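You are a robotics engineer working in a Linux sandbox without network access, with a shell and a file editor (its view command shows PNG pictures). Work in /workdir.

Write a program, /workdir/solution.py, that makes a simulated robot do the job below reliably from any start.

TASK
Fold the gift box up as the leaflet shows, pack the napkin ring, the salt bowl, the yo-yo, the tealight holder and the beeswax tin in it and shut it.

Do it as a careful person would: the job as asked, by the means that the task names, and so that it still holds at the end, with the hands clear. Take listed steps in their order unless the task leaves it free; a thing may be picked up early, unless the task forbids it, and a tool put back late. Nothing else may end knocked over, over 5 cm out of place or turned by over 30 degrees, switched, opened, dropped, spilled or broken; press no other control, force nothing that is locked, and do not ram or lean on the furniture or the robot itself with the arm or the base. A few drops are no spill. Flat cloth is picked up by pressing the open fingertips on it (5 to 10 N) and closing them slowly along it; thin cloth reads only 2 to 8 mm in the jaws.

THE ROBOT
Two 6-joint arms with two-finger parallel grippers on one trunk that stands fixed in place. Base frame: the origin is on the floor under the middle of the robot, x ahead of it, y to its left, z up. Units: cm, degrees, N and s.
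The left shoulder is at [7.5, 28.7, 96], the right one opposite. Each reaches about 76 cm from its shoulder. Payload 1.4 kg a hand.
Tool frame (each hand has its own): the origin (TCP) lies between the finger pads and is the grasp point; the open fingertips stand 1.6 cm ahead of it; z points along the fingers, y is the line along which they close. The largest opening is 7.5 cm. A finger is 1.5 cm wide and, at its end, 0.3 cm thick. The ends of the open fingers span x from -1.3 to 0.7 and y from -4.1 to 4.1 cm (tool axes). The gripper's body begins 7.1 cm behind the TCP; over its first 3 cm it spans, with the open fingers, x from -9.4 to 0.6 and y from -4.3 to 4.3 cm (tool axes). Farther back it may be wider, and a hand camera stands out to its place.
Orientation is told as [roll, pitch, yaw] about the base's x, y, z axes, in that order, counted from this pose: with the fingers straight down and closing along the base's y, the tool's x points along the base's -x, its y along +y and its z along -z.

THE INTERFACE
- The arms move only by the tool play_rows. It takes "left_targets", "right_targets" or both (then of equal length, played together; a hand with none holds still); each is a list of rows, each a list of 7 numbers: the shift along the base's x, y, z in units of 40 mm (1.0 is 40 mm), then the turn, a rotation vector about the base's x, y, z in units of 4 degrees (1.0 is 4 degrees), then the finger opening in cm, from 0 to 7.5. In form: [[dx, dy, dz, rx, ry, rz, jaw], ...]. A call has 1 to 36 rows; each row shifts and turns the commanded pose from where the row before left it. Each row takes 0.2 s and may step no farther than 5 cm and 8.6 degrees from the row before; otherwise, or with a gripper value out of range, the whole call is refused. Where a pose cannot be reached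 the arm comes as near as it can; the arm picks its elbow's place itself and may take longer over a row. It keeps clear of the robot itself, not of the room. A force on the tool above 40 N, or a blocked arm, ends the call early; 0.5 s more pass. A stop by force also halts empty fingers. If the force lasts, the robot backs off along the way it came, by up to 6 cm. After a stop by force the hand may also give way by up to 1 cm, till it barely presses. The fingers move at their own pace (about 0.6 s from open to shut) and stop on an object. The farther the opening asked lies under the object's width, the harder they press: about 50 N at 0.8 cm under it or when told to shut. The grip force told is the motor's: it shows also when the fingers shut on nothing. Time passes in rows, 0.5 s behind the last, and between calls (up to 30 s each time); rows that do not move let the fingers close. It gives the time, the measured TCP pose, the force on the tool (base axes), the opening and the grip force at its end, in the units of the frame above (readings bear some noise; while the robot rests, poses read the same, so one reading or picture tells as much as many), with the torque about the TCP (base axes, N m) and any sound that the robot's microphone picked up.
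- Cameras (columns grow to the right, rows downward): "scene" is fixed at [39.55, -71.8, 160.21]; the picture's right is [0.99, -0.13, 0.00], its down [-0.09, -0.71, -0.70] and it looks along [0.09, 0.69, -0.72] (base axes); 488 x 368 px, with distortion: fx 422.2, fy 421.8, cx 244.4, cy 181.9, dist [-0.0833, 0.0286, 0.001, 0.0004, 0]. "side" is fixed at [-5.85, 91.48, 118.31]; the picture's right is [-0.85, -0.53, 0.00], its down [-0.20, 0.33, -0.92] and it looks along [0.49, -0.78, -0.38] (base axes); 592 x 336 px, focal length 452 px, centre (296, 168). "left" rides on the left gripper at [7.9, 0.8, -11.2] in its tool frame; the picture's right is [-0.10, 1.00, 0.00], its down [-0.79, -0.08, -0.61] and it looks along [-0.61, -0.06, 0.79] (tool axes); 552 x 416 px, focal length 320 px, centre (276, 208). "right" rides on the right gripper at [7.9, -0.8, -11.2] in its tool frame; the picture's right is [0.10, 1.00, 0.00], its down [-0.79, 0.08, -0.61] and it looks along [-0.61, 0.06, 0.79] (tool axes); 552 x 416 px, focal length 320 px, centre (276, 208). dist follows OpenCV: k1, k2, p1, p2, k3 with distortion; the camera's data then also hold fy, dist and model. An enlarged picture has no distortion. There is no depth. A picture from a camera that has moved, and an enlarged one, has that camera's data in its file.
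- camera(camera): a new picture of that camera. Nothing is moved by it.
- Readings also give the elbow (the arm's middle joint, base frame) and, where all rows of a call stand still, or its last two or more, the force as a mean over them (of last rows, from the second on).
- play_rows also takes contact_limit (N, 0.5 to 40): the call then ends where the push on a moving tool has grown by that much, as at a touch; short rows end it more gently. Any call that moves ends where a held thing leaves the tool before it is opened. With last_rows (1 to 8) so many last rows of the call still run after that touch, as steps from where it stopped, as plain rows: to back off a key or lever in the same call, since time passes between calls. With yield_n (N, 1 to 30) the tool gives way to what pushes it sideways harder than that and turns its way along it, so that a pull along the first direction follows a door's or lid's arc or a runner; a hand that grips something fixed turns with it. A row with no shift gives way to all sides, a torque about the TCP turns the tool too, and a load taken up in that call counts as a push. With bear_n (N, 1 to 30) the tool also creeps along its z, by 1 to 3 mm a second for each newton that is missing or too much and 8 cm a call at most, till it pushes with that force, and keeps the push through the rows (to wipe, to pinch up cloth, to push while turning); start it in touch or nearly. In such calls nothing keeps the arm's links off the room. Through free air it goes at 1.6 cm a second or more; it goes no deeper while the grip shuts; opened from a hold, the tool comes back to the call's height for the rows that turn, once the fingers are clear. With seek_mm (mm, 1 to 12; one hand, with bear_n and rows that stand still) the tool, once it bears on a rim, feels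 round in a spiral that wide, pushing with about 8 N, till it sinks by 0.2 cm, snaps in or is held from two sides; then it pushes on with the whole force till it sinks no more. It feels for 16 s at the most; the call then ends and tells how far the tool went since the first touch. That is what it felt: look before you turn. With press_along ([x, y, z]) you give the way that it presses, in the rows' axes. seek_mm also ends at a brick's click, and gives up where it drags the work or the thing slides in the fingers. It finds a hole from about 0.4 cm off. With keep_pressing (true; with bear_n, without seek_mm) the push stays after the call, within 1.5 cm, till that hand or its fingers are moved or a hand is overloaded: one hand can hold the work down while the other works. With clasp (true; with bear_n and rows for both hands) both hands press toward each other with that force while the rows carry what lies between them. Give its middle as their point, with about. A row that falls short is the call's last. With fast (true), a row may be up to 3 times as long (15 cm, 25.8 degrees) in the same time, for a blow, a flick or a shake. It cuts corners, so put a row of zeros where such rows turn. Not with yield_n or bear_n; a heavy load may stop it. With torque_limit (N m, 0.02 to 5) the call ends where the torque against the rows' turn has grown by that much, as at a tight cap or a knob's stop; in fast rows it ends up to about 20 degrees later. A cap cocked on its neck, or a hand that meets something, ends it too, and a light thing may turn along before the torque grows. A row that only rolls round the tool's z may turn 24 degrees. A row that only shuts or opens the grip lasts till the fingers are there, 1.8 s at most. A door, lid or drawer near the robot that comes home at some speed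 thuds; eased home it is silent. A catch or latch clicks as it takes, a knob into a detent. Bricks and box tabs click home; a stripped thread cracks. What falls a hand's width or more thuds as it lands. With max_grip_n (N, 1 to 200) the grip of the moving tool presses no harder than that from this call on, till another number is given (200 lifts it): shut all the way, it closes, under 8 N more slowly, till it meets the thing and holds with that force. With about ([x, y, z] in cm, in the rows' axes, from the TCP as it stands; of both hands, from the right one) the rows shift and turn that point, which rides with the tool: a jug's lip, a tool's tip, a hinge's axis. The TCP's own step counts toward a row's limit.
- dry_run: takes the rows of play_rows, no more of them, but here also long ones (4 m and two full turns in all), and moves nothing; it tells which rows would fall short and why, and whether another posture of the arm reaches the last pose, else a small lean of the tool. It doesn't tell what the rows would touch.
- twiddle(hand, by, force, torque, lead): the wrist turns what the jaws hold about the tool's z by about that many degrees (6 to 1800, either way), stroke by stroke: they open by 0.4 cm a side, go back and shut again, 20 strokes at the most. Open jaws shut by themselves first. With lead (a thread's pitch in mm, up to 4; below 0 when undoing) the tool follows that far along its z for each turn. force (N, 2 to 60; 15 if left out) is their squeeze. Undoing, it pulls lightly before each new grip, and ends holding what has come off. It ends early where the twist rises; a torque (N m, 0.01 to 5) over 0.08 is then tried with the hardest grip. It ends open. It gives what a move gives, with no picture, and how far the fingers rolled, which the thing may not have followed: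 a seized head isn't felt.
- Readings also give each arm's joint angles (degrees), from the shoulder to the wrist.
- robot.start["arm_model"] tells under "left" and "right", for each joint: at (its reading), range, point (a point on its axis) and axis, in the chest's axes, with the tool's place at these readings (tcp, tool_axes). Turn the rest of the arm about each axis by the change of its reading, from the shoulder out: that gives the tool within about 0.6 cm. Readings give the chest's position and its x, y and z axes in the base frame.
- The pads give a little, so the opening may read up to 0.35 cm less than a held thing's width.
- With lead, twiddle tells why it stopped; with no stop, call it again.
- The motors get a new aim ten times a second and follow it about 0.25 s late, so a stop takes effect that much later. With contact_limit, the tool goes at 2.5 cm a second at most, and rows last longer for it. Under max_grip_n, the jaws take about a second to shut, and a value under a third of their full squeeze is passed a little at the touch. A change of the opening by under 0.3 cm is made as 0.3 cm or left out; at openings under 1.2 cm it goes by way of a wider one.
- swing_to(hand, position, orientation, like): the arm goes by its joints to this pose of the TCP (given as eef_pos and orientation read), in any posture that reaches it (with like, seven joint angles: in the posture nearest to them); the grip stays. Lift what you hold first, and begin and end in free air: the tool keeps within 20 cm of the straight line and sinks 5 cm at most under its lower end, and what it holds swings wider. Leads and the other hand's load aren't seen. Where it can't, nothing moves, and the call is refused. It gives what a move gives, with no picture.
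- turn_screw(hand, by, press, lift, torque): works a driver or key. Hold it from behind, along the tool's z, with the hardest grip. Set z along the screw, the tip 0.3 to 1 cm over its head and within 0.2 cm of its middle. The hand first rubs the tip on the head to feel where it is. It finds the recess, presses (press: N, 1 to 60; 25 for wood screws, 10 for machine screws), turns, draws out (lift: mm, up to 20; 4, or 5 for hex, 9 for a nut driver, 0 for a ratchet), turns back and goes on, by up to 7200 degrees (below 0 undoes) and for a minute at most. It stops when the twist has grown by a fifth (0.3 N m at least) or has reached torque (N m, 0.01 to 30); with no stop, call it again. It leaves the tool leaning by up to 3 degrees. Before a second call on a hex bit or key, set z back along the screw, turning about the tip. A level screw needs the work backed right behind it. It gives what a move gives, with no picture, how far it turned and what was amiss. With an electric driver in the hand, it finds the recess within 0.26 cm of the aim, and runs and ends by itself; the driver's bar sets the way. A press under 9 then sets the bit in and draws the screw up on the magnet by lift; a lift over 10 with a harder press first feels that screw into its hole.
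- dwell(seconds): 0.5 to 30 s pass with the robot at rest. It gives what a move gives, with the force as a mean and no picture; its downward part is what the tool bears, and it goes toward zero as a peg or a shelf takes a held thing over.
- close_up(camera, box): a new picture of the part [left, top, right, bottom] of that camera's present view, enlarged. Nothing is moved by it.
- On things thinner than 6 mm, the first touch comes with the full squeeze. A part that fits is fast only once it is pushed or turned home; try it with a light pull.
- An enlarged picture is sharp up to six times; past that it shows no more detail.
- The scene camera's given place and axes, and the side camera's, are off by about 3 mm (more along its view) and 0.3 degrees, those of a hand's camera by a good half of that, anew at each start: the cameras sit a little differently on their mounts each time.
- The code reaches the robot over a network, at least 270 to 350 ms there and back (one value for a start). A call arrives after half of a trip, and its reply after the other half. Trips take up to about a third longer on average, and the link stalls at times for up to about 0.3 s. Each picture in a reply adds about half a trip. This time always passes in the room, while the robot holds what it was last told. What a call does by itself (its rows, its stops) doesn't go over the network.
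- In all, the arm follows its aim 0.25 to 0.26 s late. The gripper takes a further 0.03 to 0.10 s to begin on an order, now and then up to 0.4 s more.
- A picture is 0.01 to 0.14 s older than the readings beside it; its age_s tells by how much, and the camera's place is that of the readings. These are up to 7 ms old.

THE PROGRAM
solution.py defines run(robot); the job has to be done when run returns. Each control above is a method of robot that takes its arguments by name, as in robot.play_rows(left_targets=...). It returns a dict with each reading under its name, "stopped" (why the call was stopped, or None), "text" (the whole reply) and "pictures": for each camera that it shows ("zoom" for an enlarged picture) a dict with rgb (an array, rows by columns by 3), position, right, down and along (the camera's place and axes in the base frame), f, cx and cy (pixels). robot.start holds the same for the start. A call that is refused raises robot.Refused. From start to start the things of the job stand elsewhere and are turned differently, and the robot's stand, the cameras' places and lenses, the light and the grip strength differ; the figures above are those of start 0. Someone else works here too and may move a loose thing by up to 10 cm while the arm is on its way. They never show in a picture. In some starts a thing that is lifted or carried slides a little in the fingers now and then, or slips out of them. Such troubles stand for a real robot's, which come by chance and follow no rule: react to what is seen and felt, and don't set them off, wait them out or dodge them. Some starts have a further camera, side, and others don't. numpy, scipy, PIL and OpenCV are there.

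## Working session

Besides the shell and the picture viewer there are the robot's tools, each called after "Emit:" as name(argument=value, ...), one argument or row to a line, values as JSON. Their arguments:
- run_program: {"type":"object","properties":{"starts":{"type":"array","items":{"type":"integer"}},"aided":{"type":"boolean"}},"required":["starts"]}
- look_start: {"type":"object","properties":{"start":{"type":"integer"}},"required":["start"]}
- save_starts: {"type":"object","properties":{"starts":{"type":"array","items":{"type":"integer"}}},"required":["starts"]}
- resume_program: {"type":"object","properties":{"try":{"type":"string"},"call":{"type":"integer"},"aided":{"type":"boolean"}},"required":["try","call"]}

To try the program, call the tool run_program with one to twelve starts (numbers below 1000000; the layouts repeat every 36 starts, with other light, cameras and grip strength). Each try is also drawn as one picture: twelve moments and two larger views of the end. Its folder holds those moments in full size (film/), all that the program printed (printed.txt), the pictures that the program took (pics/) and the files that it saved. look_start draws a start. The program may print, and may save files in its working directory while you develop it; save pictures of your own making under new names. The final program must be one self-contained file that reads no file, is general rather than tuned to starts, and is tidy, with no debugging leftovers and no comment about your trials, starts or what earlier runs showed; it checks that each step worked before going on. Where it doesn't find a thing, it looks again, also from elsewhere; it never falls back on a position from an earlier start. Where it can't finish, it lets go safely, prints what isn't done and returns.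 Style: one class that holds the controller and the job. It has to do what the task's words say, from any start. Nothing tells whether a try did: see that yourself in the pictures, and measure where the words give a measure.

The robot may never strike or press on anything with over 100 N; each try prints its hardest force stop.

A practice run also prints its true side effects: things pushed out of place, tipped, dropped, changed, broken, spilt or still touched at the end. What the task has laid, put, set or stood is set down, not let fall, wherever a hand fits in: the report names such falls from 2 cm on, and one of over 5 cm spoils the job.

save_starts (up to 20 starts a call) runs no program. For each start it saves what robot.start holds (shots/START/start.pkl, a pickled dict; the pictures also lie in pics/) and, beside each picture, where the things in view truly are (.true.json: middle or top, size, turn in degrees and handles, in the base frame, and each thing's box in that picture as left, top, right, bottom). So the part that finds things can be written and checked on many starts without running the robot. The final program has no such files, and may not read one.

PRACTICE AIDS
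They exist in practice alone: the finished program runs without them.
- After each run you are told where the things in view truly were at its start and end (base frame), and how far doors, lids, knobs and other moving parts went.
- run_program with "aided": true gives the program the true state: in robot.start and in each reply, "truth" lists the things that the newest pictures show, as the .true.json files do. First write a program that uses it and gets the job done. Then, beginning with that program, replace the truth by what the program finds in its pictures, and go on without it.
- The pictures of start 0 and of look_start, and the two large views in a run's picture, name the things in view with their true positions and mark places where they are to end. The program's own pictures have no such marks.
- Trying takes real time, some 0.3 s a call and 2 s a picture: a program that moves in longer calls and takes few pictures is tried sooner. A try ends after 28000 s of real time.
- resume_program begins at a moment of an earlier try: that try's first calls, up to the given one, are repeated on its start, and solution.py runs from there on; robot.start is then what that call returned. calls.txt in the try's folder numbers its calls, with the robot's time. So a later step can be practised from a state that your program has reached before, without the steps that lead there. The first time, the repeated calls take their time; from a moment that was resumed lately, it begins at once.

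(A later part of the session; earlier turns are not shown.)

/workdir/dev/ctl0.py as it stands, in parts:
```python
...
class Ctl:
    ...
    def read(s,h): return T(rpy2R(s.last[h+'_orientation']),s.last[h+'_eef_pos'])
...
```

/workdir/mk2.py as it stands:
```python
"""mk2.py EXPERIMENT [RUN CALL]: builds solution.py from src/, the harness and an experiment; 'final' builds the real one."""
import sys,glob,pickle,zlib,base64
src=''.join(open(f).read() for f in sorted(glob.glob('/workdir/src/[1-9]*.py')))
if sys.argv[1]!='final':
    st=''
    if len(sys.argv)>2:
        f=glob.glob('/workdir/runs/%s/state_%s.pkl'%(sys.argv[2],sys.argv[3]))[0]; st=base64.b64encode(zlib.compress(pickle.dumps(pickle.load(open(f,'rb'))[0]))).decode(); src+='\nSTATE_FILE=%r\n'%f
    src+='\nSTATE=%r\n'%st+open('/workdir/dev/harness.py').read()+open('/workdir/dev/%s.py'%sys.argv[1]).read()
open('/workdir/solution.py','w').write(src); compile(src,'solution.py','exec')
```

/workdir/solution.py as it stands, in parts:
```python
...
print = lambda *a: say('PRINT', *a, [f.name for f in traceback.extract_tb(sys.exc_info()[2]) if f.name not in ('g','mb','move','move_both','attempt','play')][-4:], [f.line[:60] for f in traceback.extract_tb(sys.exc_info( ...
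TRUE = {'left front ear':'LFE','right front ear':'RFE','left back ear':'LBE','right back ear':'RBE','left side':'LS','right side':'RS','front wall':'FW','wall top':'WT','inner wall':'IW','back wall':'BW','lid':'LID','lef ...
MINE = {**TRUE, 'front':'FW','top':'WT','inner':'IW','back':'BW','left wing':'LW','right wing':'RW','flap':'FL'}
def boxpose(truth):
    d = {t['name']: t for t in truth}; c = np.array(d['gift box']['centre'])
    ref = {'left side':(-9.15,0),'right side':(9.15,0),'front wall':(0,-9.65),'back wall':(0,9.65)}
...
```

```bash
cd /workdir && python3 mk2.py final && cp solution.py final_d.py && rm -rf src_d && cp -r src src_d && python3 -m pyflakes solution.py 2>&1 | head; python3 - <<'EOF'
import ast,re,collections
s=open('/workdir/solution.py').read(); t=ast.parse(s)
names=collections.Counter(re.findall(r'\w+',s))
defs=[n.name for n in ast.walk(t) if isinstance(n,(ast.FunctionDef,ast.ClassDef))]
defs+=[x.id for n in t.body if isinstance(n,ast.Assign) for tt in n.targets for x in ast.walk(tt) if isinstance(x,ast.Name)]
defs+=[a.asname or a.name for n in t.body if isinstance(n,(ast.Import,ast.ImportFrom)) for a in n.names]
print('unused',[d for d in defs if names[d]<2]); print(max(map(len,s.splitlines())), len(s.splitlines()))
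print([l for l in s.splitlines() if re.search(r'open\(|truth|pickle|imwrite|start \d|trial|earlier',l)])
print([n.name for n in t.body if isinstance(n,ast.ClassDef)])
EOF
cat src/1_geometry.py
```

```text
python3.13: No module named pyflakes
unused ['run', '__init__']
124 2075
['                trial = x.copy()', '                trial[i] += way * scale * steps[i]', '                value = score(trial)', '                    best, x, better = value, trial, True', '        trials = np.array([np.r_[best[:i], angle, best[i + 1:]] for angle in np.arange(least, most + 1, 5)])', '        scores = np.array([cover(x) for x in trials])', '        best, *others = sorted(trials[scores == ndimage.maximum_filter(scores, 3)], key=cover, reverse=True)']
['GiftBoxJob']
"""Folds the gift box up from its flat blank, packs the five gifts in it and shuts it.

Lengths are in cm, angles in degrees, forces in N; poses are 4 x 4 matrices. The box frame lies
under the middle of the box's floor, with y toward the lid and z up.
"""
import contextlib
import itertools
import re
from types import SimpleNamespace

import cv2
import numpy as np
from scipy import ndimage
from scipy.optimize import least_squares, linear_sum_assignment
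from scipy.spatial import cKDTree
from scipy.spatial.transform import Rotation


# ---------------------------------------------------------------------------------- geometry

def sin(deg):
    return np.sin(np.radians(deg))


def cos(deg):
    return np.cos(np.radians(deg))


def atan2(y, x):
    return np.degrees(np.arctan2(y, x))


def norm(v):
    return np.linalg.norm(v, axis=-1)


def unit(v):
    return np.asarray(v, float) / (norm(v)[..., None] + 1e-12)


def spin(axis, deg):
    """Rotation about coordinate axis 0, 1 or 2; deg may be an array."""
    i, j = (axis + 1) % 3, (axis + 2) % 3
    R = np.zeros(np.shape(deg) + (3, 3))
    R[..., axis, axis] = 1
    R[..., i, i] = R[..., j, j] = cos(deg)
    R[..., j, i] = sin(deg)
    R[..., i, j] = -R[..., j, i]
    return R


def rx(deg):
    return spin(0, deg)


def ry(deg):
    return spin(1, deg)


def rz(deg):
    return spin(2, deg)


def from_vector(deg):
    return Rotation.from_rotvec(np.radians(deg)).as_matrix()


def to_vector(R):
    return np.degrees(Rotation.from_matrix(R).as_rotvec())


def pose(R=np.eye(3), p=(0, 0, 0)):
    M = np.zeros(np.broadcast_shapes(np.shape(R)[:-2], np.shape(p)[:-1]) + (4, 4))
    M[..., :3, :3], M[..., :3, 3], M[..., 3, 3] = R, p, 1
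    return M


def inv(M):
    return np.linalg.inv(M)


def apply(M, points):
    return (M[..., :3, :3] @ np.asarray(points, float)[..., None])[..., 0] + M[..., :3, 3]


def nudge(x):
    """The pose given by a shift and a rotation vector."""
    return pose(from_vector(x[3:6]), x[:3])


def offset(M):
    """The shift and the rotation vector of a pose."""
    return np.concatenate([M[..., :3, 3], to_vector(M[..., :3, :3])], -1)


def yaw_of(M):
    return atan2(M[1, 0], M[0, 0])


def axes(z, y):
    """The rotation with this z axis and a y axis as near as can be to the given one."""
    z = unit(z)
    x = unit(np.cross(y, z))
    return np.stack([x, np.cross(z, x), z], -1)


def pointing(azimuth, dip, roll):
    """Fingers toward the azimuth and dip below level; at roll 0 the hand's camera is on top."""
    return rz(azimuth) @ ry(dip) @ rx(roll) @ axes((1, 0, 0), (0, -1, 0))


def upright(flip, roll=0, pitch=0):
    """Fingers down and closing along x, then pitched about x and rolled about y."""
    return ry(roll) @ rx(pitch) @ axes((0, 0, -1), (flip, 0, 0))


def facing(hand, roll=0):
    """Fingers closing along x and slanting toward the other hand, so that both fit side by side."""
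    return upright(SIGN[hand], roll, -30 * SIGN[hand])


def astride(yaw=0, lean=0, pitch=0):
    """Fingers down and closing along y, then turned about z, leant toward -x and pitched about x."""
    return rx(pitch) @ ry(-lean) @ rz(90 + yaw) @ upright(1)


def segment_gap(a, b, c, d):
    """Distance between the segments ab and cd."""
    u, v, w = b - a, d - c, a - c
    uu, uv, vv, uw, vw = ((p * q).sum(-1) for p, q in ((u, u), (u, v), (v, v), (u, w), (v, w)))
    s = np.clip((uv * vw - vv * uw) / (uu * vv - uv * uv + 1e-9), 0, 1)
    t = np.clip((uv * s + vw) / (vv + 1e-9), 0, 1)
    s = np.clip((uv * t - uw) / (uu + 1e-9), 0, 1)
    return norm(w + s[..., None] * u - t[..., None] * v)


# ---------------------------------------------------------------------------------- the arms

HANDS = ('left', 'right')
OTHER = {'left': 'right', 'right': 'left'}
SIGN = {'left': 1, 'right': -1}
SHOULDER = {hand: np.array((5.99, 30 * g, 96)) for hand, g in SIGN.items()}
TABLE = 74.0
TIP = 1.35                                   # where the fingertips touch, ahead of the TCP
FINGERS_DOWN = np.diag([-1.0, 1, -1])
LOWEST = np.array([-148, -88, 22, -88, 2, -118.0])
HIGHEST = np.array([173, 118, 175, 88, 178, 118.0])
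STIFFNESS = np.array([80, 80, 80, 10, 10, 10.0])                 # N m per radian
FRICTION_LAG = np.array([0.17, 0.36, 0.27, 0.21, 0.24, 0.24])    # how far each joint trails
MOUNT = {hand: pose(axes((-0.61, -0.06 * g, 0.791), (-0.787, -0.077 * g, -0.612)),
                    (7.9, 0.8 * g, -11.25)) for hand, g in SIGN.items()}
# Calibration of one arm: 6 joint offsets, 4 sags under gravity, shoulder pose, camera mount.
USUAL_ERROR = np.r_[np.zeros(6), 0.06, 0.05, 0.45, 1.0, 0, 0, -0.2, 0, -1.3, 0, np.zeros(6)]
ERROR_SPREAD = np.r_[0.6, 1, 1, 2.5, 1.5, 3, 0.04, 0.1, 0.3, 0.4, 1, 0.5, 0.5, 0.2, 0.6, 0.2,
                     0.17, 0.17, 0.22, 0.17, 0.17, 0.17]
# Capsules round an arm: link, the two ends, radius. The last four are the fingers' edges.
CAPSULES = [(1, (0, 0, 0), (0, 0.4, 28.2), 7.4), (2, (0, 0, 6.6), (25.9, 0, 7.5), 3.7),
            (3, (-1, 0, 2), (7.3, 0, 7), 3.2), (3, (0.9, -1.1, 0.5), (0.9, 1.1, 0.5), 4.0),
            (6, (-4.5, 0, -16.8), (-4.5, 0, -13), 2.6), (6, (-1.2, 0, -13.8), (9.5, 0, -11.2), 0.6),
            (6, (-0.5, -4.8, -9), (-0.5, 4.8, -9), 0.5), (6, (-9, -4.6, -8.6), (-9, 4.6, -8.6), 0.3)]
CAPSULES += [(6, (0, 0, 1), (x, 2.3 * g, -5.8), 0.2) for g in (1, -1) for x in (0.6, -9)]
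BASE_PLATE = np.array([list(itertools.product((x, x + 5), (y, y + 6), (79, 87)))
                       for x in (2, 7, 12) for y in range(-42, 42, 6)])
CAPSULE_LINK, CAPSULE_A, CAPSULE_B, RADIUS = map(np.array, zip(*CAPSULES))


def links(hand, q):
    """Poses of the six links and of the tool at the joint angles q."""
    g = SIGN[hand]
    q = np.moveaxis(np.asarray(q, float), -1, 0)
    chain = [pose(rz(-g * q[0]), SHOULDER[hand])]
    for R, p in ((ry(q[1]), (2, 0, 0)), (ry(q[2] - 90), (0, 0, 26.4)), (ry(q[3]), (24.5, 0, 6)),
                 (rz(g * (q[4] - 90)), (7.4, 0, 0)), (rx(-g * q[5]), (0, 0, 0)),
                 (ry(90), (16.62, 0, -4.4))):
        chain.append(chain[-1] @ pose(R, p))
    return np.stack(chain, -3)


def tool(hand, q):
    return links(hand, q)[..., 6, :, :]


def joint_axes(hand, chain):
    g = SIGN[hand]
    local = np.array([(0, 0, -g), (0, 1, 0), (0, 1, 0), (0, 1, 0), (0, 0, g), (-g, 0, 0)], float)
    return (chain[..., :6, :3, :3] @ local[..., None])[..., 0]


def joints(hand, M):
    """Joint angles for a tool pose, and their least margin to a limit (below 0: out of reach)."""
    g = SIGN[hand]
    upper, fore = 26.4, np.hypot(24.5, 6)
    x, y, z = np.moveaxis(apply(M, (-4.4, 0, -16.62)) - SHOULDER[hand], -1, 0)
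    turn = atan2(y, x)
    R = rz(-turn) @ M[..., :3, :3] @ ry(-90)
    swing = np.degrees(np.arcsin(np.clip(R[..., 1, 0], -1, 1)))
    dip = (atan2(-R[..., 2, 0], R[..., 0, 0]) + 90) % 360 - 90
    R = rz(-swing) @ ry(-dip) @ R
    out, up = np.hypot(x, y) - 2 - 7.4 * cos(dip), z + 7.4 * sin(dip)
    reach = np.hypot(out, up)
    bend = np.degrees(np.arccos(np.clip((reach**2 - upper**2 - fore**2) / (2 * upper * fore), -1, 1)))
    lift = atan2(out, up) - atan2(fore * sin(bend), upper + fore * cos(bend))
    elbow = bend + atan2(6, 24.5)
    q = np.stack([-g * turn, lift, elbow, dip - lift - elbow + 90, 90 + g * swing,
                  -g * atan2(R[..., 2, 1], R[..., 1, 1])], -1)
    beyond = np.maximum(reach - upper - fore, 0)
    return q, np.minimum(q - LOWEST, HIGHEST - q).min(-1) - 8 * beyond


def bearing(hand, q, at, push):
    """The angles to command for the soft joints to stay at q while the point at pushes."""
    chain = links(hand, q)
    levers = np.cross(joint_axes(hand, chain), at[..., None, :] - chain[..., :6, :3, 3]) / 100
    return q + np.degrees((levers @ push[..., None])[..., 0] / STIFFNESS)


def true_tool(hand, q, error):
    """Where the tool really is when the motors read q, given the arm's calibration."""
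    chain = links(hand, q)
    weights = np.array([1.3, 0.85, 0.5, 0.4, 0.8]) * 0.0981
    middles = apply(chain[..., 1:6, :, :], [(0, 0, 13), (12, 0, 5), (6, 0, 5), (0, 0, 0), (6, 0, 0)])
    turn = joint_axes(hand, chain)
    bent = q + error[:6]
    for j in range(1, 5):
        lever = ((middles - chain[..., j, None, :3, 3]) * weights[:, None])[..., j - 1:, :].sum(-2)
        bent[..., j] += error[5 + j] * np.cross(lever, turn[..., j, :])[..., 2]
    return pose(p=SHOULDER[hand]) @ nudge(error[10:16]) @ pose(p=-SHOULDER[hand]) @ tool(hand, bent)


def true_camera(hand, q, error):
    return true_tool(hand, q, error) @ MOUNT[hand] @ nudge(error[16:])


def capsules(hand, q, width):
    """The two ends of each of the arm's capsules."""
    chain = links(hand, q)[..., CAPSULE_LINK, :, :]
    spread = np.outer([0] * 8 + [1, 1, -1, -1], (0, width / 2, 0))
    return apply(chain, CAPSULE_A + spread), apply(chain, CAPSULE_B + spread)


def body_gap(hand, a, b):
    """Clearance of an arm's capsules from the robot's body, and of its wrist from the shoulder's axis."""
    points = np.linspace(a[..., 2:, :], b[..., 2:, :], 9)
    beyond = np.stack([points[..., 0] - 16.3, abs(points[..., 2] - 82.85) - 3.45], -1)
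    plate = (norm(np.maximum(beyond, 0)) + np.minimum(beyond.max(-1), 0)).min(0) - RADIUS[2:]
    mast = segment_gap(a, b, np.array((1.8, 0, 86)), np.array((1.8, 0, 150))) - RADIUS - 2
    pedestal = segment_gap(a, b, SHOULDER[hand] - (0, 0, 10), SHOULDER[hand]) - RADIUS - 5.7
    upper = segment_gap(a, b, a[..., :1, :], b[..., :1, :]) - RADIUS - 4.8
    overhead = norm((a - SHOULDER[hand])[..., 3:4, :2]) - 6
    return np.concatenate([plate, mast[..., 1:], pedestal[..., 2:], upper[..., 3:], overhead], -1).min(-1)


def hand_gap(hand, M, width, points):
    """Clearance of the fingers, the gripper's body and its camera from a cloud of points."""
    local = (points - M[..., None, :3, 3]) @ M[..., :3, :3]
    x, y, z = np.moveaxis(local, -1, 0)
    back, out = TIP - z, abs(y) - width / 2
    finger = np.max([-out, 0.96 * (out - 0.3 - 0.27 * back), x - 0.6,
                     -0.77 * (x + 0.6 + 0.84 * back), -back, back - 8.7], 0)
    body = np.max([x - 0.6, -9.4 - x, abs(y) - 5.3, z + 7.1, -10.2 - z], 0)
    camera = norm(local - MOUNT[hand][:3, 3]) - 2
    return np.min([finger, body, camera], 0).min(-1)


# ----------------------------------------------------------------------------------- the box

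THICKNESS = 0.3
WALL = 4.88
STANDING = 55                                # a side that has come up this far can be handled
FLANK = {-1: 'left', 1: 'right'}
END = {-1: 'front', 1: 'back'}


def cut_panels():
    """For each panel: its parent, its hinge (a point, the axis, the way it folds), its outline."""
    def mirrored(*half):
        return list(half) + [(-x, y) for x, y in half[::-1]]

    panels = {
        'floor': (None, None, mirrored((9.15, -9.65), (9.15, 9.65))),
        'front': ('floor', (0, -9.65, 0, -1), mirrored((9.25, -14.57), (9.25, -9.65))),
        'top': ('front', (0, -14.57, 0, -1), mirrored((8.86, -15.24), (8.86, -14.57))),
        'inner': ('top', (0, -15.24, 0, -1), mirrored((8.58, -19.83), (8.86, -15.24))),
        'back': ('floor', (0, 9.65, 0, 1), mirrored((9.14, 9.65), (9.14, 14.55))),
        'lid': ('back', (0, 14.55, 0, 1), mirrored((8.74, 14.55), (8.74, 32.9))),
        'flap': ('lid', (0, 32.9, 0, 1), mirrored((8.22, 32.9), (7.04, 36.97)))}
    for g, flank in FLANK.items():
        for name, parent, hinge, outline in (
                ('side', 'floor', (9.15 * g, 0, 1, -g),
                 [(9.15, -9.33), (14.03, -9.33), (14.03, 9.33), (9.15, 9.33)]),
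                ('front ear', f'{flank} side', (0, -9.33, 0, -1),
                 [(9.46, -9.33), (9.46, -15.21), (12.83, -15.21), (13.84, -13.19), (13.84, -9.33)]),
                ('back ear', f'{flank} side', (0, 9.33, 0, 1),
                 [(13.84, 9.33), (13.84, 13.02), (12.84, 15.04), (9.45, 15.04), (9.45, 9.33)]),
                ('wing', 'lid', (8.7 * g, 0, 1, -g),
                 [(8.74, 15.18), (9.97, 15.64), (11.19, 16.83), (12.79, 19.66), (12.79, 30.66),
                  (8.74, 32.24)]),
                ('tab', 'inner', (0, 0, 0, 1),
                 [(3.3, -19.83), (3.5, -20.12), (6.5, -20.12), (6.7, -19.83)])):
            panels[f'{flank} {name}'] = (parent, hinge, [(g * x, y) for x, y in outline])
    return panels


def sample_panels():
    """Rows of (panel, x, y, ...) for the panels' corners, their edges (with direction), their faces."""
    corners, edges, faces = [], [], []
    for k, (_, _, outline) in enumerate(PANELS.values()):
        outline = np.array(outline, np.float32)
        corners += [(k, x, y, z) for x, y in outline for z in (0, THICKNESS)]
        for a, b in zip(outline, np.roll(outline, -1, 0)):
            count = int(norm(b - a) / 0.45)
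            edges += [(k, *(a + (i + 0.5) / count * (b - a)), 0, *unit(b - a), 0) for i in range(count)]
        spans = [np.linspace(lo, hi, int((hi - lo) / 1.5) + 2)
                 for lo, hi in zip(outline.min(0), outline.max(0))]
        faces += [(k, x, y, THICKNESS / 2) for x, y in itertools.product(*spans)
                  if cv2.pointPolygonTest(outline, (float(x), float(y)), True) > -0.5]
    return [(np.array(rows)[:, 0].astype(int), np.array(rows)[:, 1:]) for rows in (corners, edges, faces)]


PANELS = cut_panels()
TRAY = {name: 90 for name in PANELS if name.endswith(('side', 'ear', 'front', 'top', 'inner'))}
INDEX = {name: k for k, name in enumerate(PANELS)}
(CORNER_PANEL, CORNERS), (EDGE_PANEL, EDGES), (FACE_PANEL, FACES) = sample_panels()


def panel_poses(folds):
    """For each panel, the pose that takes it from the flat blank to its folded place."""
    poses = [np.eye(4)]
    for name, (parent, (x, y, axis, way), _) in list(PANELS.items())[1:]:
        R, pivot = spin(axis, way * folds.get(name, 0)), np.array((x, y, THICKNESS / 2))
        poses.append(poses[INDEX[parent]] @ pose(R, pivot - R @ pivot))
    return np.array(poses)


def on_table(x, y, yaw=0):
    return pose(rz(yaw), (x, y, TABLE))


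def station(x, y, yaw, tilt=0):
    """The pose of the tray when it rests on its front edge, with that edge's middle at x, y."""
    return on_table(x, y, yaw) @ pose(rx(tilt)) @ pose(p=(0, 9.8, 0))


def box_points(box, folds):
    return apply(box @ panel_poses(folds)[FACE_PANEL], FACES)


# --------------------------------------------------------------------------------- the gifts

def turned(*profile):
    return np.array([(r * cos(a), r * sin(a), z) for r, z in profile for a in range(0, 360, 20)])


# For each gift, in the order of packing: its width, the hull of what shows against the table, its
# looks and how much they vary, and its tint. Looks are the logs of red over green, of green over
# blue and of green, all taken against the table's colour, the area covered, and how crowded the
# surroundings are. The tint is the same three logs for the gift's rim, taken against the card.
GIFTS = {
    'napkin ring': dict(width=4.5, hull=turned((2.1, 0), (2.3, 1.2), (2.1, 2.4)), tint=(0.23, 0.1, -0.3),
                        looks=(0.39, 0.33, -0.04, 18, 0), vary=(0.08, 0.09, 0.25, 8, 0.16)),
    'tealight holder': dict(width=5.4, square=True, tint=(-0.09, -0.07, 0.8),
                            hull=np.array(list(itertools.product((-2.7, 2.7), (-2.7, 2.7), (0, 2.4)))),
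                            looks=(0.05, 0.17, 0.68, 30.5, 0), vary=(0.035, 0.07, 0.22, 3.5, 0.13)),
    'salt bowl': dict(width=5.25, hull=turned((1.9, 0), (2.55, 1.2), (2.65, 2.3)), tint=(0.06, 0.14, 0.05),
                      looks=(0.21, 0.39, 0.15, 28, 0), vary=(0.04, 0.07, 0.22, 3.5, 0.16)),
    'yo-yo': dict(width=5.2, hull=turned((2.1, 0), (2.6, 0.4), (2.6, 2), (2.1, 2.4)), tint=(0.6, -0.02, -0.28),
                  looks=(0.72, 0.19, -0.09, 27, 0), vary=(0.12, 0.06, 0.2, 4, 0.2)),
    'beeswax tin': dict(width=5.0, hull=turned((2.45, 2)), tint=(-0.06, 0.42, 0.66),
                        looks=(0.05, 0.55, 0.82, 20.3, 0), vary=(0.07, 0.28, 0.22, 3.5, 0.16))}


def unlikeness(looks, name):
    """Under about 3 where a thing of these looks may be this gift."""
    return norm((looks - GIFTS[name]['looks']) / GIFTS[name]['vary'])
```

Emit:
run_program(
  starts=[5004,5007,5010,5013,5016,5019,5022,5025,5028,5031,5034,5037],
)

```text
start 5004: the program ran to its end; ended at 2062 s after 632 calls; force stops 2, the hardest at 40 N; side effects: none; picture: runs/129_start5004/film.png
truly, at the start (base frame, cm): gift box middle [45.5, 22.0, 74.1], turned -27.0 degrees; napkin ring middle [45.6, -28.0, 75.2], turned -80.0 degrees; gift box inside top [45.6, 22.1, 74.3], turned -27.0 degrees; salt bowl middle [46.6, -5.3, 75.2], turned -37.0 degrees; yo-yo middle [57.9, -6.2, 75.2], turned -117.0 degrees; tealight holder middle [55.3, -19.6, 75.2], turned 21.0 degrees; beeswax tin middle [33.1, -21.8, 75.0], turned 81.0 degrees; gift box inner wall middle [37.6, 6.2, 74.1], turned to 0.0 degrees (shut 90.0, open 0.0); gift box wall top middle [38.8, 8.6, 74.1], turned to -0.0 degrees (shut 90.0, open 0.0); gift box front wall middle [40.1, 11.1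, 74.1], turned to -0.0 degrees (shut 90.0, open 0.0); gift box left front ear middle [29.7, 16.2, 74.1], turned to -0.0 degrees (shut 90.0, open 0.0); gift box right front ear middle [50.4, 5.8, 74.1], turned to -0.0 degrees (shut 90.0, open 0.0); gift box left side middle [35.2, 27.2, 74.1], turned to 0.0 degrees (shut 90.0, open 0.0); gift box right side middle [55.9, 16.7, 74.1], turned to 0.0 degrees (shut 90.0, open 0.0); gift box back wall middle [51.0, 32.8, 74.1], turned to -0.0 degrees (shut 90.0, open 0.0); gift box left back ear middle [40.6, 38.0, 74.1], turned to 0.0 degrees (shut 90.0, open 0.0)
truly, at the end (base frame, cm): gift box middle [39.6, -0.3, 74.1], turned 14.0 degrees; napkin ring middle [39.3, -0.2, 75.5], turned -51.0 degrees; gift box inside top [39.5, -0.1, 74.3], turned 14.0 degrees; salt bowl middle [36.0, -5.6, 75.5], turned -56.0 degrees; yo-yo middle [42.7, 4.9, 75.5], turned -103.0 degrees; tealight holder middle [33.9, 3.2, 75.5], turned 14.0 degrees; beeswax tin middle [45.0, -3.1, 75.3], turned 95.0 degrees; gift box left front ear middle [35.9, -10.9, 76.5], turned to 89.6 degrees (shut 90.0, open 0.0); gift box wall top middle [41.9, -9.4, 79.1], turned to 86.7 degrees (shut 90.0, open 0.0); gift box front wall middle [42.0, -9.7, 76.6], turned to 89.4 degrees (shut 90.0, open 0.0); gift box lid flap middle [41.7, -8.6, 76.9], turned to 86.8 degrees (shut 90.0, open 0.0); gift box inner wall middle [41.8, -9.0, 76.7], turned to 92.4 degrees (shut 90.0, open 0.0); gift box left lid wing middle [31.3, -2.0, 77.1], turned to 98.8 degrees (shut 90.0, open 0.0); gift box left side middle [30.8, -2.5, 76.6], turned to 91.2 degrees (shut 90.0, open 0.0); gift box lid middle [39.4, 0.4, 79.0], turned to 92.9 degrees (shut 90.0, open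 0.0); gift box right front ear middle [47.9, -7.8, 76.6], turned to 89.6 degrees (shut 90.0, open 0.0)
truly, parts that move: gift box inner wall turns from 90 (shut) to 0 (open) degrees: 0 at the start, 0 to 110 on the way, 92.4 at the end; gift box wall top turns from 90 (shut) to 0 (open) degrees: -0 at the start, -0 to 98.3 on the way, 86.7 at the end; gift box front wall turns from 90 (shut) to 0 (open) degrees: -0 at the start, -0 to 90.8 on the way, 89.4 at the end; gift box left front ear turns from 90 (shut) to 0 (open) degrees: -0 at the start, -16.1 to 150.4 on the way, 89.6 at the end; gift box right front ear turns from 90 (shut) to 0 (open) degrees: -0 at the start, -4.7 to 149.9 on the way, 89.6 at the end; gift box left side turns from 90 (shut) to 0 (open) degrees: 0 at the start, 0 to 141.9 on the way, 91.2 at the end; gift box right side turns from 90 (shut) to 0 (open) degrees: 0 at the start, 0 to 136.8 on the way, 89.6 at the end; gift box back wall turns from 90 (shut) to 0 (open) degrees: -0 at the start, -0.2 to 87.5 on the way, 87.5 at the end
Trouble in folding the left front ear: stopped in row 7 (left hand): the force on the tool passed its limit at 40 N (the readings are from after the stop)
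The box is folded, packed and shut.

start 5007: the program ran to its end; ended at 2156 s after 708 calls; force stops 0; side effects: none; picture: runs/129_start5007/film.png
truly, at the start (base frame, cm): gift box middle [45.0, 17.2, 74.1], turned 21.0 degrees; napkin ring middle [49.1, -24.0, 75.2], turned 84.0 degrees; gift box inside top [44.9, 17.3, 74.3], turned 21.0 degrees; salt bowl middle [37.7, -7.2, 75.2], turned -134.0 degrees; yo-yo middle [47.0, -12.4, 75.2], turned -152.0 degrees; tealight holder middle [28.0, -15.5, 75.2], turned 170.0 degrees; beeswax tin middle [40.9, -22.4, 75.0], turned 94.0 degrees; gift box left side middle [34.1, 13.1, 74.1], turned to 0.0 degrees (shut 90.0, open 0.0); gift box left back ear middle [29.9, 24.4, 74.1], turned to 0.0 degrees (shut 90.0, open 0.0); gift box left front ear middle [38.5, 1.6, 74.1], turned to -0.0 degrees (shut 90.0, open 0.0); gift box back wall middle [40.7, 28.5, 74.1], turned to -0.0 degrees (shut 90.0, open 0.0); gift box front wall middle [49.3, 5.8, 74.1], turned to -0.0 degrees (shut 90.0, open 0.0); gift box wall top middle [50.3, 3.2, 74.1], turned to -0.0 degrees (shut 90.0, open 0.0); gift box inner wall middle [51.2, 0.7, 74.1], turned to 0.0 degrees (shut 90.0, open 0.0); gift box left lid wing middle [26.6, 35.9, 74.1], turned to 0.0 degrees (shut 90.0, open 0.0); gift box right side middle [55.9, 21.3, 74.1], turned to 0.0 degrees (shut 90.0, open 0.0)
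truly, at the end (base frame, cm): gift box middle [39.9, -0.7, 74.1], turned 14.0 degrees; napkin ring middle [39.7, -0.6, 75.5], turned 111.0 degrees; gift box inside top [39.9, -0.5, 74.3], turned 14.0 degrees; salt bowl middle [36.9, -6.2, 75.5], turned -151.0 degrees; yo-yo middle [43.2, 4.6, 75.5], turned -124.0 degrees; tealight holder middle [34.3, 2.4, 75.5], turned 105.0 degrees; beeswax tin middle [45.4, -4.0, 75.3], turned 125.0 degrees; gift box left lid wing middle [31.7, -2.3, 77.2], turned to 98.9 degrees (shut 90.0, open 0.0); gift box left side middle [31.1, -2.8, 76.6], turned to 90.3 degrees (shut 90.0, open 0.0); gift box left front ear middle [36.1, -11.2, 76.6], turned to 89.6 degrees (shut 90.0, open 0.0); gift box wall top middle [42.1, -9.8, 79.1], turned to 85.4 degrees (shut 90.0, open 0.0); gift box lid middle [39.8, 0.0, 79.1], turned to 91.9 degrees (shut 90.0, open 0.0); gift box lid flap middle [41.9, -9.0, 77.2], turned to 87.7 degrees (shut 90.0, open 0.0); gift box inner wall middle [42.1, -9.4, 76.7], turned to 93.7 degrees (shut 90.0, open 0.0); gift box front wall middle [42.2, -10.1, 76.6], turned to 89.4 degrees (shut 90.0, open 0.0); gift box left back ear middle [31.5, 6.9, 76.6], turned to 90.1 degrees (shut 90.0, open 0.0)
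truly, parts that move: gift box left side turns from 90 (shut) to 0 (open) degrees: 0 at the start, 0 to 143 on the way, 90.3 at the end; gift box left back ear turns from 90 (shut) to 0 (open) degrees: 0 at the start, -19.2 to 153.7 on the way, 90.1 at the end; gift box left front ear turns from 90 (shut) to 0 (open) degrees: -0 at the start, -19.2 to 149.9 on the way, 89.6 at the end; gift box back wall turns from 90 (shut) to 0 (open) degrees: -0 at the start, -0.4 to 90.8 on the way, 87.5 at the end; gift box front wall turns from 90 (shut) to 0 (open) degrees: -0 at the start, -0 to 90.7 on the way, 89.4 at the end; gift box wall top turns from 90 (shut) to 0 (open) degrees: -0 at the start, -0 to 98.2 on the way, 85.4 at the end; gift box inner wall turns from 90 (shut) to 0 (open) degrees: 0 at the start, 0 to 110.7 on the way, 93.7 at the end; gift box left lid wing turns from 90 (shut) to 0 (open) degrees: 0 at the start, 0 to 166.1 on the way, 98.9 at the end
The box is folded, packed and shut.

start 5010: the program ran to its end; ended at 2154 s after 684 calls; force stops 3, the hardest at 40 N; side effects: none; picture: runs/129_start5010/film.png
truly, at the start (base frame, cm): gift box middle [45.1, 9.5, 74.1], turned 14.0 degrees; napkin ring middle [31.3, -21.4, 75.2], turned 132.0 degrees; gift box inside top [45.1, 9.6, 74.3], turned 14.0 degrees; salt bowl middle [34.6, -34.3, 75.2], turned -37.0 degrees; yo-yo middle [59.8, -21.9, 75.2], turned 135.0 degrees; tealight holder middle [41.5, -22.6, 75.2], turned 113.0 degrees; beeswax tin middle [57.2, -35.6, 75.0], turned 5.0 degrees; gift box left side middle [33.9, 6.7, 74.1], turned to 0.0 degrees (shut 90.0, open 0.0); gift box left front ear middle [36.8, -5.2, 74.1], turned to -0.0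 degrees (shut 90.0, open 0.0); gift box left back ear middle [31.0, 18.4, 74.1], turned to 0.0 degrees (shut 90.0, open 0.0); gift box front wall middle [48.1, -2.3, 74.1], turned to -0.0 degrees (shut 90.0, open 0.0); gift box wall top middle [48.7, -5.0, 74.1], turned to -0.0 degrees (shut 90.0, open 0.0); gift box inner wall middle [49.4, -7.7, 74.1], turned to 0.0 degrees (shut 90.0, open 0.0); gift box back wall middle [42.2, 21.2, 74.1], turned to -0.0 degrees (shut 90.0, open 0.0); gift box left lid wing middle [29.0, 30.2, 74.1], turned to 0.0 degrees (shut 90.0, open 0.0); gift box right side middle [56.4, 12.3, 74.1], turned to 0.0 degrees (shut 90.0, open 0.0)
truly, at the end (base frame, cm): gift box middle [39.5, 0.3, 74.1], turned 14.0 degrees; napkin ring middle [39.6, 0.3, 75.5], turned 177.0 degrees; gift box inside top [39.5, 0.5, 74.3], turned 14.0 degrees; salt bowl middle [36.3, -4.5, 75.5], turned 7.0 degrees; yo-yo middle [42.7, 5.7, 75.5], turned 165.0 degrees; tealight holder middle [34.0, 3.6, 75.5], turned -166.0 degrees; beeswax tin middle [45.0, -2.7, 75.3], turned 50.0 degrees; gift box wall top middle [41.8, -8.8, 79.1], turned to 86.3 degrees (shut 90.0, open 0.0); gift box left lid wing middle [31.2, -1.4, 77.2], turned to 96.4 degrees (shut 90.0, open 0.0); gift box left front ear middle [35.8, -10.3, 76.6], turned to 89.6 degrees (shut 90.0, open 0.0); gift box left side middle [30.7, -1.9, 76.6], turned to 90.8 degrees (shut 90.0, open 0.0); gift box lid middle [39.3, 1.0, 79.1], turned to 92.2 degrees (shut 90.0, open 0.0); gift box lid flap middle [41.6, -8.0, 77.2], turned to 87.4 degrees (shut 90.0, open 0.0); gift box inner wall middle [41.7, -8.4, 76.7], turned to 92.8 degrees (shut 90.0, open 0.0); gift box front wall middle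 [41.9, -9.1, 76.6], turned to 89.4 degrees (shut 90.0, open 0.0); gift box left back ear middle [31.1, 7.8, 76.6], turned to 89.8 degrees (shut 90.0, open 0.0)
truly, parts that move: gift box left side turns from 90 (shut) to 0 (open) degrees: 0 at the start, 0 to 141.2 on the way, 90.8 at the end; gift box left front ear turns from 90 (shut) to 0 (open) degrees: -0 at the start, -13.9 to 149.7 on the way, 89.6 at the end; gift box left back ear turns from 90 (shut) to 0 (open) degrees: 0 at the start, -13.8 to 153 on the way, 89.8 at the end; gift box front wall turns from 90 (shut) to 0 (open) degrees: -0 at the start, -0 to 90.7 on the way, 89.4 at the end; gift box wall top turns from 90 (shut) to 0 (open) degrees: -0 at the start, -0 to 98.4 on the way, 86.3 at the end; gift box inner wall turns from 90 (shut) to 0 (open) degrees: 0 at the start, 0 to 111.7 on the way, 92.8 at the end; gift box back wall turns from 90 (shut) to 0 (open) degrees: -0 at the start, -0.1 to 91.3 on the way, 87.4 at the end; gift box left lid wing turns from 90 (shut) to 0 (open) degrees: 0 at the start, 0 to 162.4 on the way, 96.4 at the end
The box is folded, packed and shut.

start 5013: the program ran to its end; ended at 2355 s after 730 calls; force stops 1, the hardest at 40 N; side effects: none; picture: runs/129_start5013/film.png
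truly, at the start (base frame, cm): gift box middle [45.7, 17.9, 74.1], turned -1.0 degrees; napkin ring middle [33.2, -23.1, 75.2], turned -70.0 degrees; gift box inside top [45.7, 18.0, 74.3], turned -1.0 degrees; salt bowl middle [62.1, -20.8, 75.2], turned -47.0 degrees; yo-yo middle [37.2, -13.1, 75.2], turned 24.0 degrees; tealight holder middle [41.7, -26.9, 75.2], turned -87.0 degrees; beeswax tin middle [52.0, -17.2, 75.0], turned -64.0 degrees; gift box left front ear middle [33.9, 5.8, 74.1], turned to -0.0 degrees (shut 90.0, open 0.0); gift box left side middle [34.1, 18.0, 74.1], turned to 0.0 degrees (shut 90.0, open 0.0); gift box front wall middle [45.5, 5.7, 74.1], turned to -0.0 degrees (shut 90.0, open 0.0); gift box wall top middle [45.5, 3.0, 74.1], turned to -0.0 degrees (shut 90.0, open 0.0); gift box inner wall middle [45.4, 0.2, 74.1], turned to 0.0 degrees (shut 90.0, open 0.0); gift box left back ear middle [34.3, 30.1, 74.1], turned to 0.0 degrees (shut 90.0, open 0.0); gift box back wall middle [45.9, 30.0, 74.1], turned to -0.0 degrees (shut 90.0, open 0.0); gift box right front ear middle [57.1, 5.5, 74.1], turned to -0.0 degrees (shut 90.0, open 0.0); gift box right side middle [57.3, 17.7, 74.1], turned to 0.0 degrees (shut 90.0, open 0.0)
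truly, at the end (base frame, cm): gift box middle [39.1, -0.4, 74.1], turned 13.0 degrees; napkin ring middle [39.3, -0.3, 75.5], turned -74.0 degrees; gift box inside top [39.1, -0.2, 74.3], turned 13.0 degrees; salt bowl middle [35.2, -5.1, 75.5], turned 27.0 degrees; yo-yo middle [42.7, 5.3, 75.5], turned 52.0 degrees; tealight holder middle [33.9, 2.8, 75.5], turned -78.0 degrees; beeswax tin middle [44.7, -3.9, 75.3], turned -51.0 degrees; gift box left front ear middle [35.2, -10.9, 76.5], turned to 89.6 degrees (shut 90.0, open 0.0); gift box wall top middle [41.2, -9.5, 79.1], turned to 84.5 degrees (shut 90.0, open 0.0); gift box lid flap middle [41.0, -8.7, 77.2], turned to 87.6 degrees (shut 90.0, open 0.0); gift box left lid wing middle [30.8, -1.9, 77.2], turned to 97.0 degrees (shut 90.0, open 0.0); gift box left side middle [30.3, -2.4, 76.6], turned to 91.2 degrees (shut 90.0, open 0.0); gift box front wall middle [41.3, -9.9, 76.6], turned to 89.4 degrees (shut 90.0, open 0.0); gift box inner wall middle [41.1, -9.2, 76.7], turned to 94.6 degrees (shut 90.0, open 0.0); gift box lid middle [39.0, 0.3, 79.1], turned to 92.0 degrees (shut 90.0, open 0.0); gift box right front ear middle [47.3, -8.1, 76.6], turned to 89.6 degrees (shut 90.0, open 0.0)
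truly, parts that move: gift box left front ear turns from 90 (shut) to 0 (open) degrees: -0 at the start, -13.7 to 155.4 on the way, 89.6 at the end; gift box left side turns from 90 (shut) to 0 (open) degrees: 0 at the start, 0 to 141.1 on the way, 91.2 at the end; gift box front wall turns from 90 (shut) to 0 (open) degrees: -0 at the start, -0 to 90.7 on the way, 89.4 at the end; gift box wall top turns from 90 (shut) to 0 (open) degrees: -0 at the start, -0 to 98.3 on the way, 84.5 at the end; gift box inner wall turns from 90 (shut) to 0 (open) degrees: 0 at the start, 0 to 111 on the way, 94.6 at the end; gift box left back ear turns from 90 (shut) to 0 (open) degrees: 0 at the start, -13.7 to 147.4 on the way, 89.5 at the end; gift box back wall turns from 90 (shut) to 0 (open) degrees: -0 at the start, -0.3 to 91 on the way, 87.4 at the end; gift box right front ear turns from 90 (shut) to 0 (open) degrees: -0 at the start, -4 to 150.8 on the way, 89.6 at the end
Trouble in folding the left wing: the left wing springs back
Trouble in packing the gifts: stopped in row 3 (right hand): the arm was blocked
The box is folded, packed and shut.

start 5016: the program ran to its end; ended at 2061 s after 652 calls; force stops 1, the hardest at 40 N; side effects: none; picture: runs/129_start5016/film.png
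truly, at the start (base frame, cm): gift box middle [46.8, 15.5, 74.1], turned 15.0 degrees; napkin ring middle [35.7, -16.0, 75.2], turned 98.0 degrees; gift box inside top [46.8, 15.7, 74.3], turned 15.0 degrees; salt bowl middle [37.3, -6.2, 75.2], turned 106.0 degrees; yo-yo middle [48.5, -16.5, 75.2], turned -124.0 degrees; tealight holder middle [26.2, -16.0, 75.2], turned -26.0 degrees; beeswax tin middle [55.7, -25.7, 75.0], turned -34.0 degrees; gift box left side middle [35.6, 12.5, 74.1], turned to 0.0 degrees (shut 90.0, open 0.0); gift box left front ear middle [38.8, 0.7, 74.1], turned to -0.0 degrees (shut 90.0, open 0.0); gift box left back ear middle [32.5, 24.1, 74.1], turned to 0.0 degrees (shut 90.0, open 0.0); gift box front wall middle [50.0, 3.8, 74.1], turned to -0.0 degrees (shut 90.0, open 0.0); gift box wall top middle [50.7, 1.1, 74.1], turned to -0.0 degrees (shut 90.0, open 0.0); gift box inner wall middle [51.4, -1.5, 74.1], turned to 0.0 degrees (shut 90.0, open 0.0); gift box back wall middle [43.6, 27.2, 74.1], turned to -0.0 degrees (shut 90.0, open 0.0); gift box right side middle [58.0, 18.5, 74.1], turned to 0.0 degrees (shut 90.0, open 0.0); gift box left lid wing middle [30.3, 36.0, 74.1], turned to 0.0 degrees (shut 90.0, open 0.0)
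truly, at the end (base frame, cm): gift box middle [41.1, 0.1, 74.1], turned 14.0 degrees; napkin ring middle [40.8, 0.3, 75.5], turned 109.0 degrees; gift box inside top [41.0, 0.3, 74.3], turned 14.0 degrees; salt bowl middle [37.7, -4.5, 75.5], turned 105.0 degrees; yo-yo middle [44.2, 5.6, 75.5], turned -94.0 degrees; tealight holder middle [34.9, 3.1, 75.5], turned 16.0 degrees; beeswax tin middle [46.3, -2.7, 75.3], turned -4.0 degrees; gift box left lid wing middle [32.8, -1.5, 77.2], turned to 96.6 degrees (shut 90.0, open 0.0); gift box left side middle [32.2, -2.0, 76.6], turned to 90.0 degrees (shut 90.0, open 0.0); gift box left front ear middle [37.3, -10.4, 76.6], turned to 89.6 degrees (shut 90.0, open 0.0); gift box lid middle [40.9, 0.8, 79.2], turned to 91.9 degrees (shut 90.0, open 0.0); gift box left back ear middle [32.6, 7.7, 76.6], turned to 89.5 degrees (shut 90.0, open 0.0); gift box wall top middle [43.3, -8.9, 79.1], turned to 85.1 degrees (shut 90.0, open 0.0); gift box lid flap middle [43.1, -8.1, 77.2], turned to 87.6 degrees (shut 90.0, open 0.0); gift box inner wall middle [43.2, -8.6, 76.7], turned to 94.0 degrees (shut 90.0, open 0.0); gift box front wall middle [43.4, -9.3, 76.6], turned to 89.4 degrees (shut 90.0, open 0.0)
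truly, parts that move: gift box left side turns from 90 (shut) to 0 (open) degrees: 0 at the start, 0 to 140.3 on the way, 90 at the end; gift box left front ear turns from 90 (shut) to 0 (open) degrees: -0 at the start, -12 to 148.9 on the way, 89.6 at the end; gift box left back ear turns from 90 (shut) to 0 (open) degrees: 0 at the start, -12 to 152.7 on the way, 89.5 at the end; gift box front wall turns from 90 (shut) to 0 (open) degrees: -0 at the start, -0 to 90.7 on the way, 89.4 at the end; gift box wall top turns from 90 (shut) to 0 (open) degrees: -0 at the start, -0 to 98.3 on the way, 85.1 at the end; gift box inner wall turns from 90 (shut) to 0 (open) degrees: 0 at the start, 0 to 109.5 on the way, 94 at the end; gift box back wall turns from 90 (shut) to 0 (open) degrees: -0 at the start, -0.2 to 91.3 on the way, 87.4 at the end; gift box right side turns from 90 (shut) to 0 (open) degrees: 0 at the start, 0 to 137.4 on the way, 89.6 at the end
Trouble in folding the back wall: the back wall sinks back
The box is folded, packed and shut.

start 5019: the program ran to its end; ended at 1951 s after 615 calls; force stops 0; side effects: none; picture: runs/129_start5019/film.png
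truly, at the start (base frame, cm): gift box middle [37.0, 25.4, 74.1], turned 4.0 degrees; napkin ring middle [57.3, -24.6, 75.2], turned -23.0 degrees; gift box inside top [37.0, 25.5, 74.3], turned 4.0 degrees; salt bowl middle [29.8, -3.2, 75.2], turned -19.0 degrees; yo-yo middle [60.8, -7.0, 75.2], turned 13.0 degrees; tealight holder middle [33.6, -22.4, 75.2], turned 132.0 degrees; beeswax tin middle [50.7, -1.0, 75.0], turned -114.0 degrees; gift box left front ear middle [26.3, 12.3, 74.1], turned to -0.0 degrees (shut 90.0, open 0.0); gift box wall top middle [38.1, 10.5, 74.1], turned to -0.0 degrees (shut 90.0, open 0.0); gift box front wall middle [37.9, 13.3, 74.1], turned to -0.0 degrees (shut 90.0, open 0.0); gift box inner wall middle [38.3, 7.8, 74.1], turned to 0.0 degrees (shut 90.0, open 0.0); gift box left side middle [25.4, 24.5, 74.1], turned to 0.0 degrees (shut 90.0, open 0.0); gift box right front ear middle [49.5, 14.0, 74.1], turned to -0.0 degrees (shut 90.0, open 0.0); gift box right side middle [48.6, 26.2, 74.1], turned to 0.0 degrees (shut 90.0, open 0.0); wax brush middle [41.0, -81.0, 77.7], turned -90.0 degrees; cork block middle [34.5, -81.0, 75.8], turned -90.0 degrees
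truly, at the end (base frame, cm): gift box middle [40.5, 0.3, 74.1], turned 13.0 degrees; napkin ring middle [40.5, 0.5, 75.5], turned 5.0 degrees; gift box inside top [40.4, 0.5, 74.3], turned 13.0 degrees; salt bowl middle [36.9, -4.6, 75.5], turned -20.0 degrees; yo-yo middle [43.9, 5.7, 75.5], turned 26.0 degrees; tealight holder middle [34.8, 3.6, 75.5], turned -167.0 degrees; beeswax tin middle [45.7, -2.7, 75.3], turned -130.0 degrees; gift box left lid wing middle [32.1, -1.2, 77.2], turned to 97.2 degrees (shut 90.0, open 0.0); gift box left side middle [31.6, -1.7, 76.6], turned to 90.4 degrees (shut 90.0, open 0.0); gift box lid middle [40.3, 1.0, 79.1], turned to 92.1 degrees (shut 90.0, open 0.0); gift box left front ear middle [36.5, -10.2, 76.6], turned to 89.6 degrees (shut 90.0, open 0.0); gift box wall top middle [42.6, -8.8, 79.1], turned to 86.0 degrees (shut 90.0, open 0.0); gift box lid flap middle [42.4, -8.0, 77.2], turned to 87.5 degrees (shut 90.0, open 0.0); gift box left back ear middle [32.2, 8.0, 76.6], turned to 89.6 degrees (shut 90.0, open 0.0); gift box inner wall middle [42.5, -8.4, 76.7], turned to 93.1 degrees (shut 90.0, open 0.0); gift box front wall middle [42.6, -9.1, 76.6], turned to 89.4 degrees (shut 90.0, open 0.0)
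truly, parts that move: gift box left front ear turns from 90 (shut) to 0 (open) degrees: -0 at the start, -11.9 to 152.1 on the way, 89.6 at the end; gift box wall top turns from 90 (shut) to 0 (open) degrees: -0 at the start, -0 to 98.4 on the way, 86 at the end; gift box front wall turns from 90 (shut) to 0 (open) degrees: -0 at the start, -0 to 90.7 on the way, 89.4 at the end; gift box inner wall turns from 90 (shut) to 0 (open) degrees: 0 at the start, 0 to 110.4 on the way, 93.1 at the end; gift box left side turns from 90 (shut) to 0 (open) degrees: 0 at the start, 0 to 140.3 on the way, 90.4 at the end; gift box right front ear turns from 90 (shut) to 0 (open) degrees: -0 at the start, -8.7 to 152.4 on the way, 89.6 at the end; gift box right side turns from 90 (shut) to 0 (open) degrees: 0 at the start, 0 to 138.7 on the way, 89.6 at the end; gift box left back ear turns from 90 (shut) to 0 (open) degrees: 0 at the start, -11.9 to 152.9 on the way, 89.6 at the end
The box is folded, packed and shut.

start 5022: the program ran to its end; ended at 2037 s after 636 calls; force stops 2, the hardest at 40 N; side effects: none; picture: runs/129_start5022/film.png
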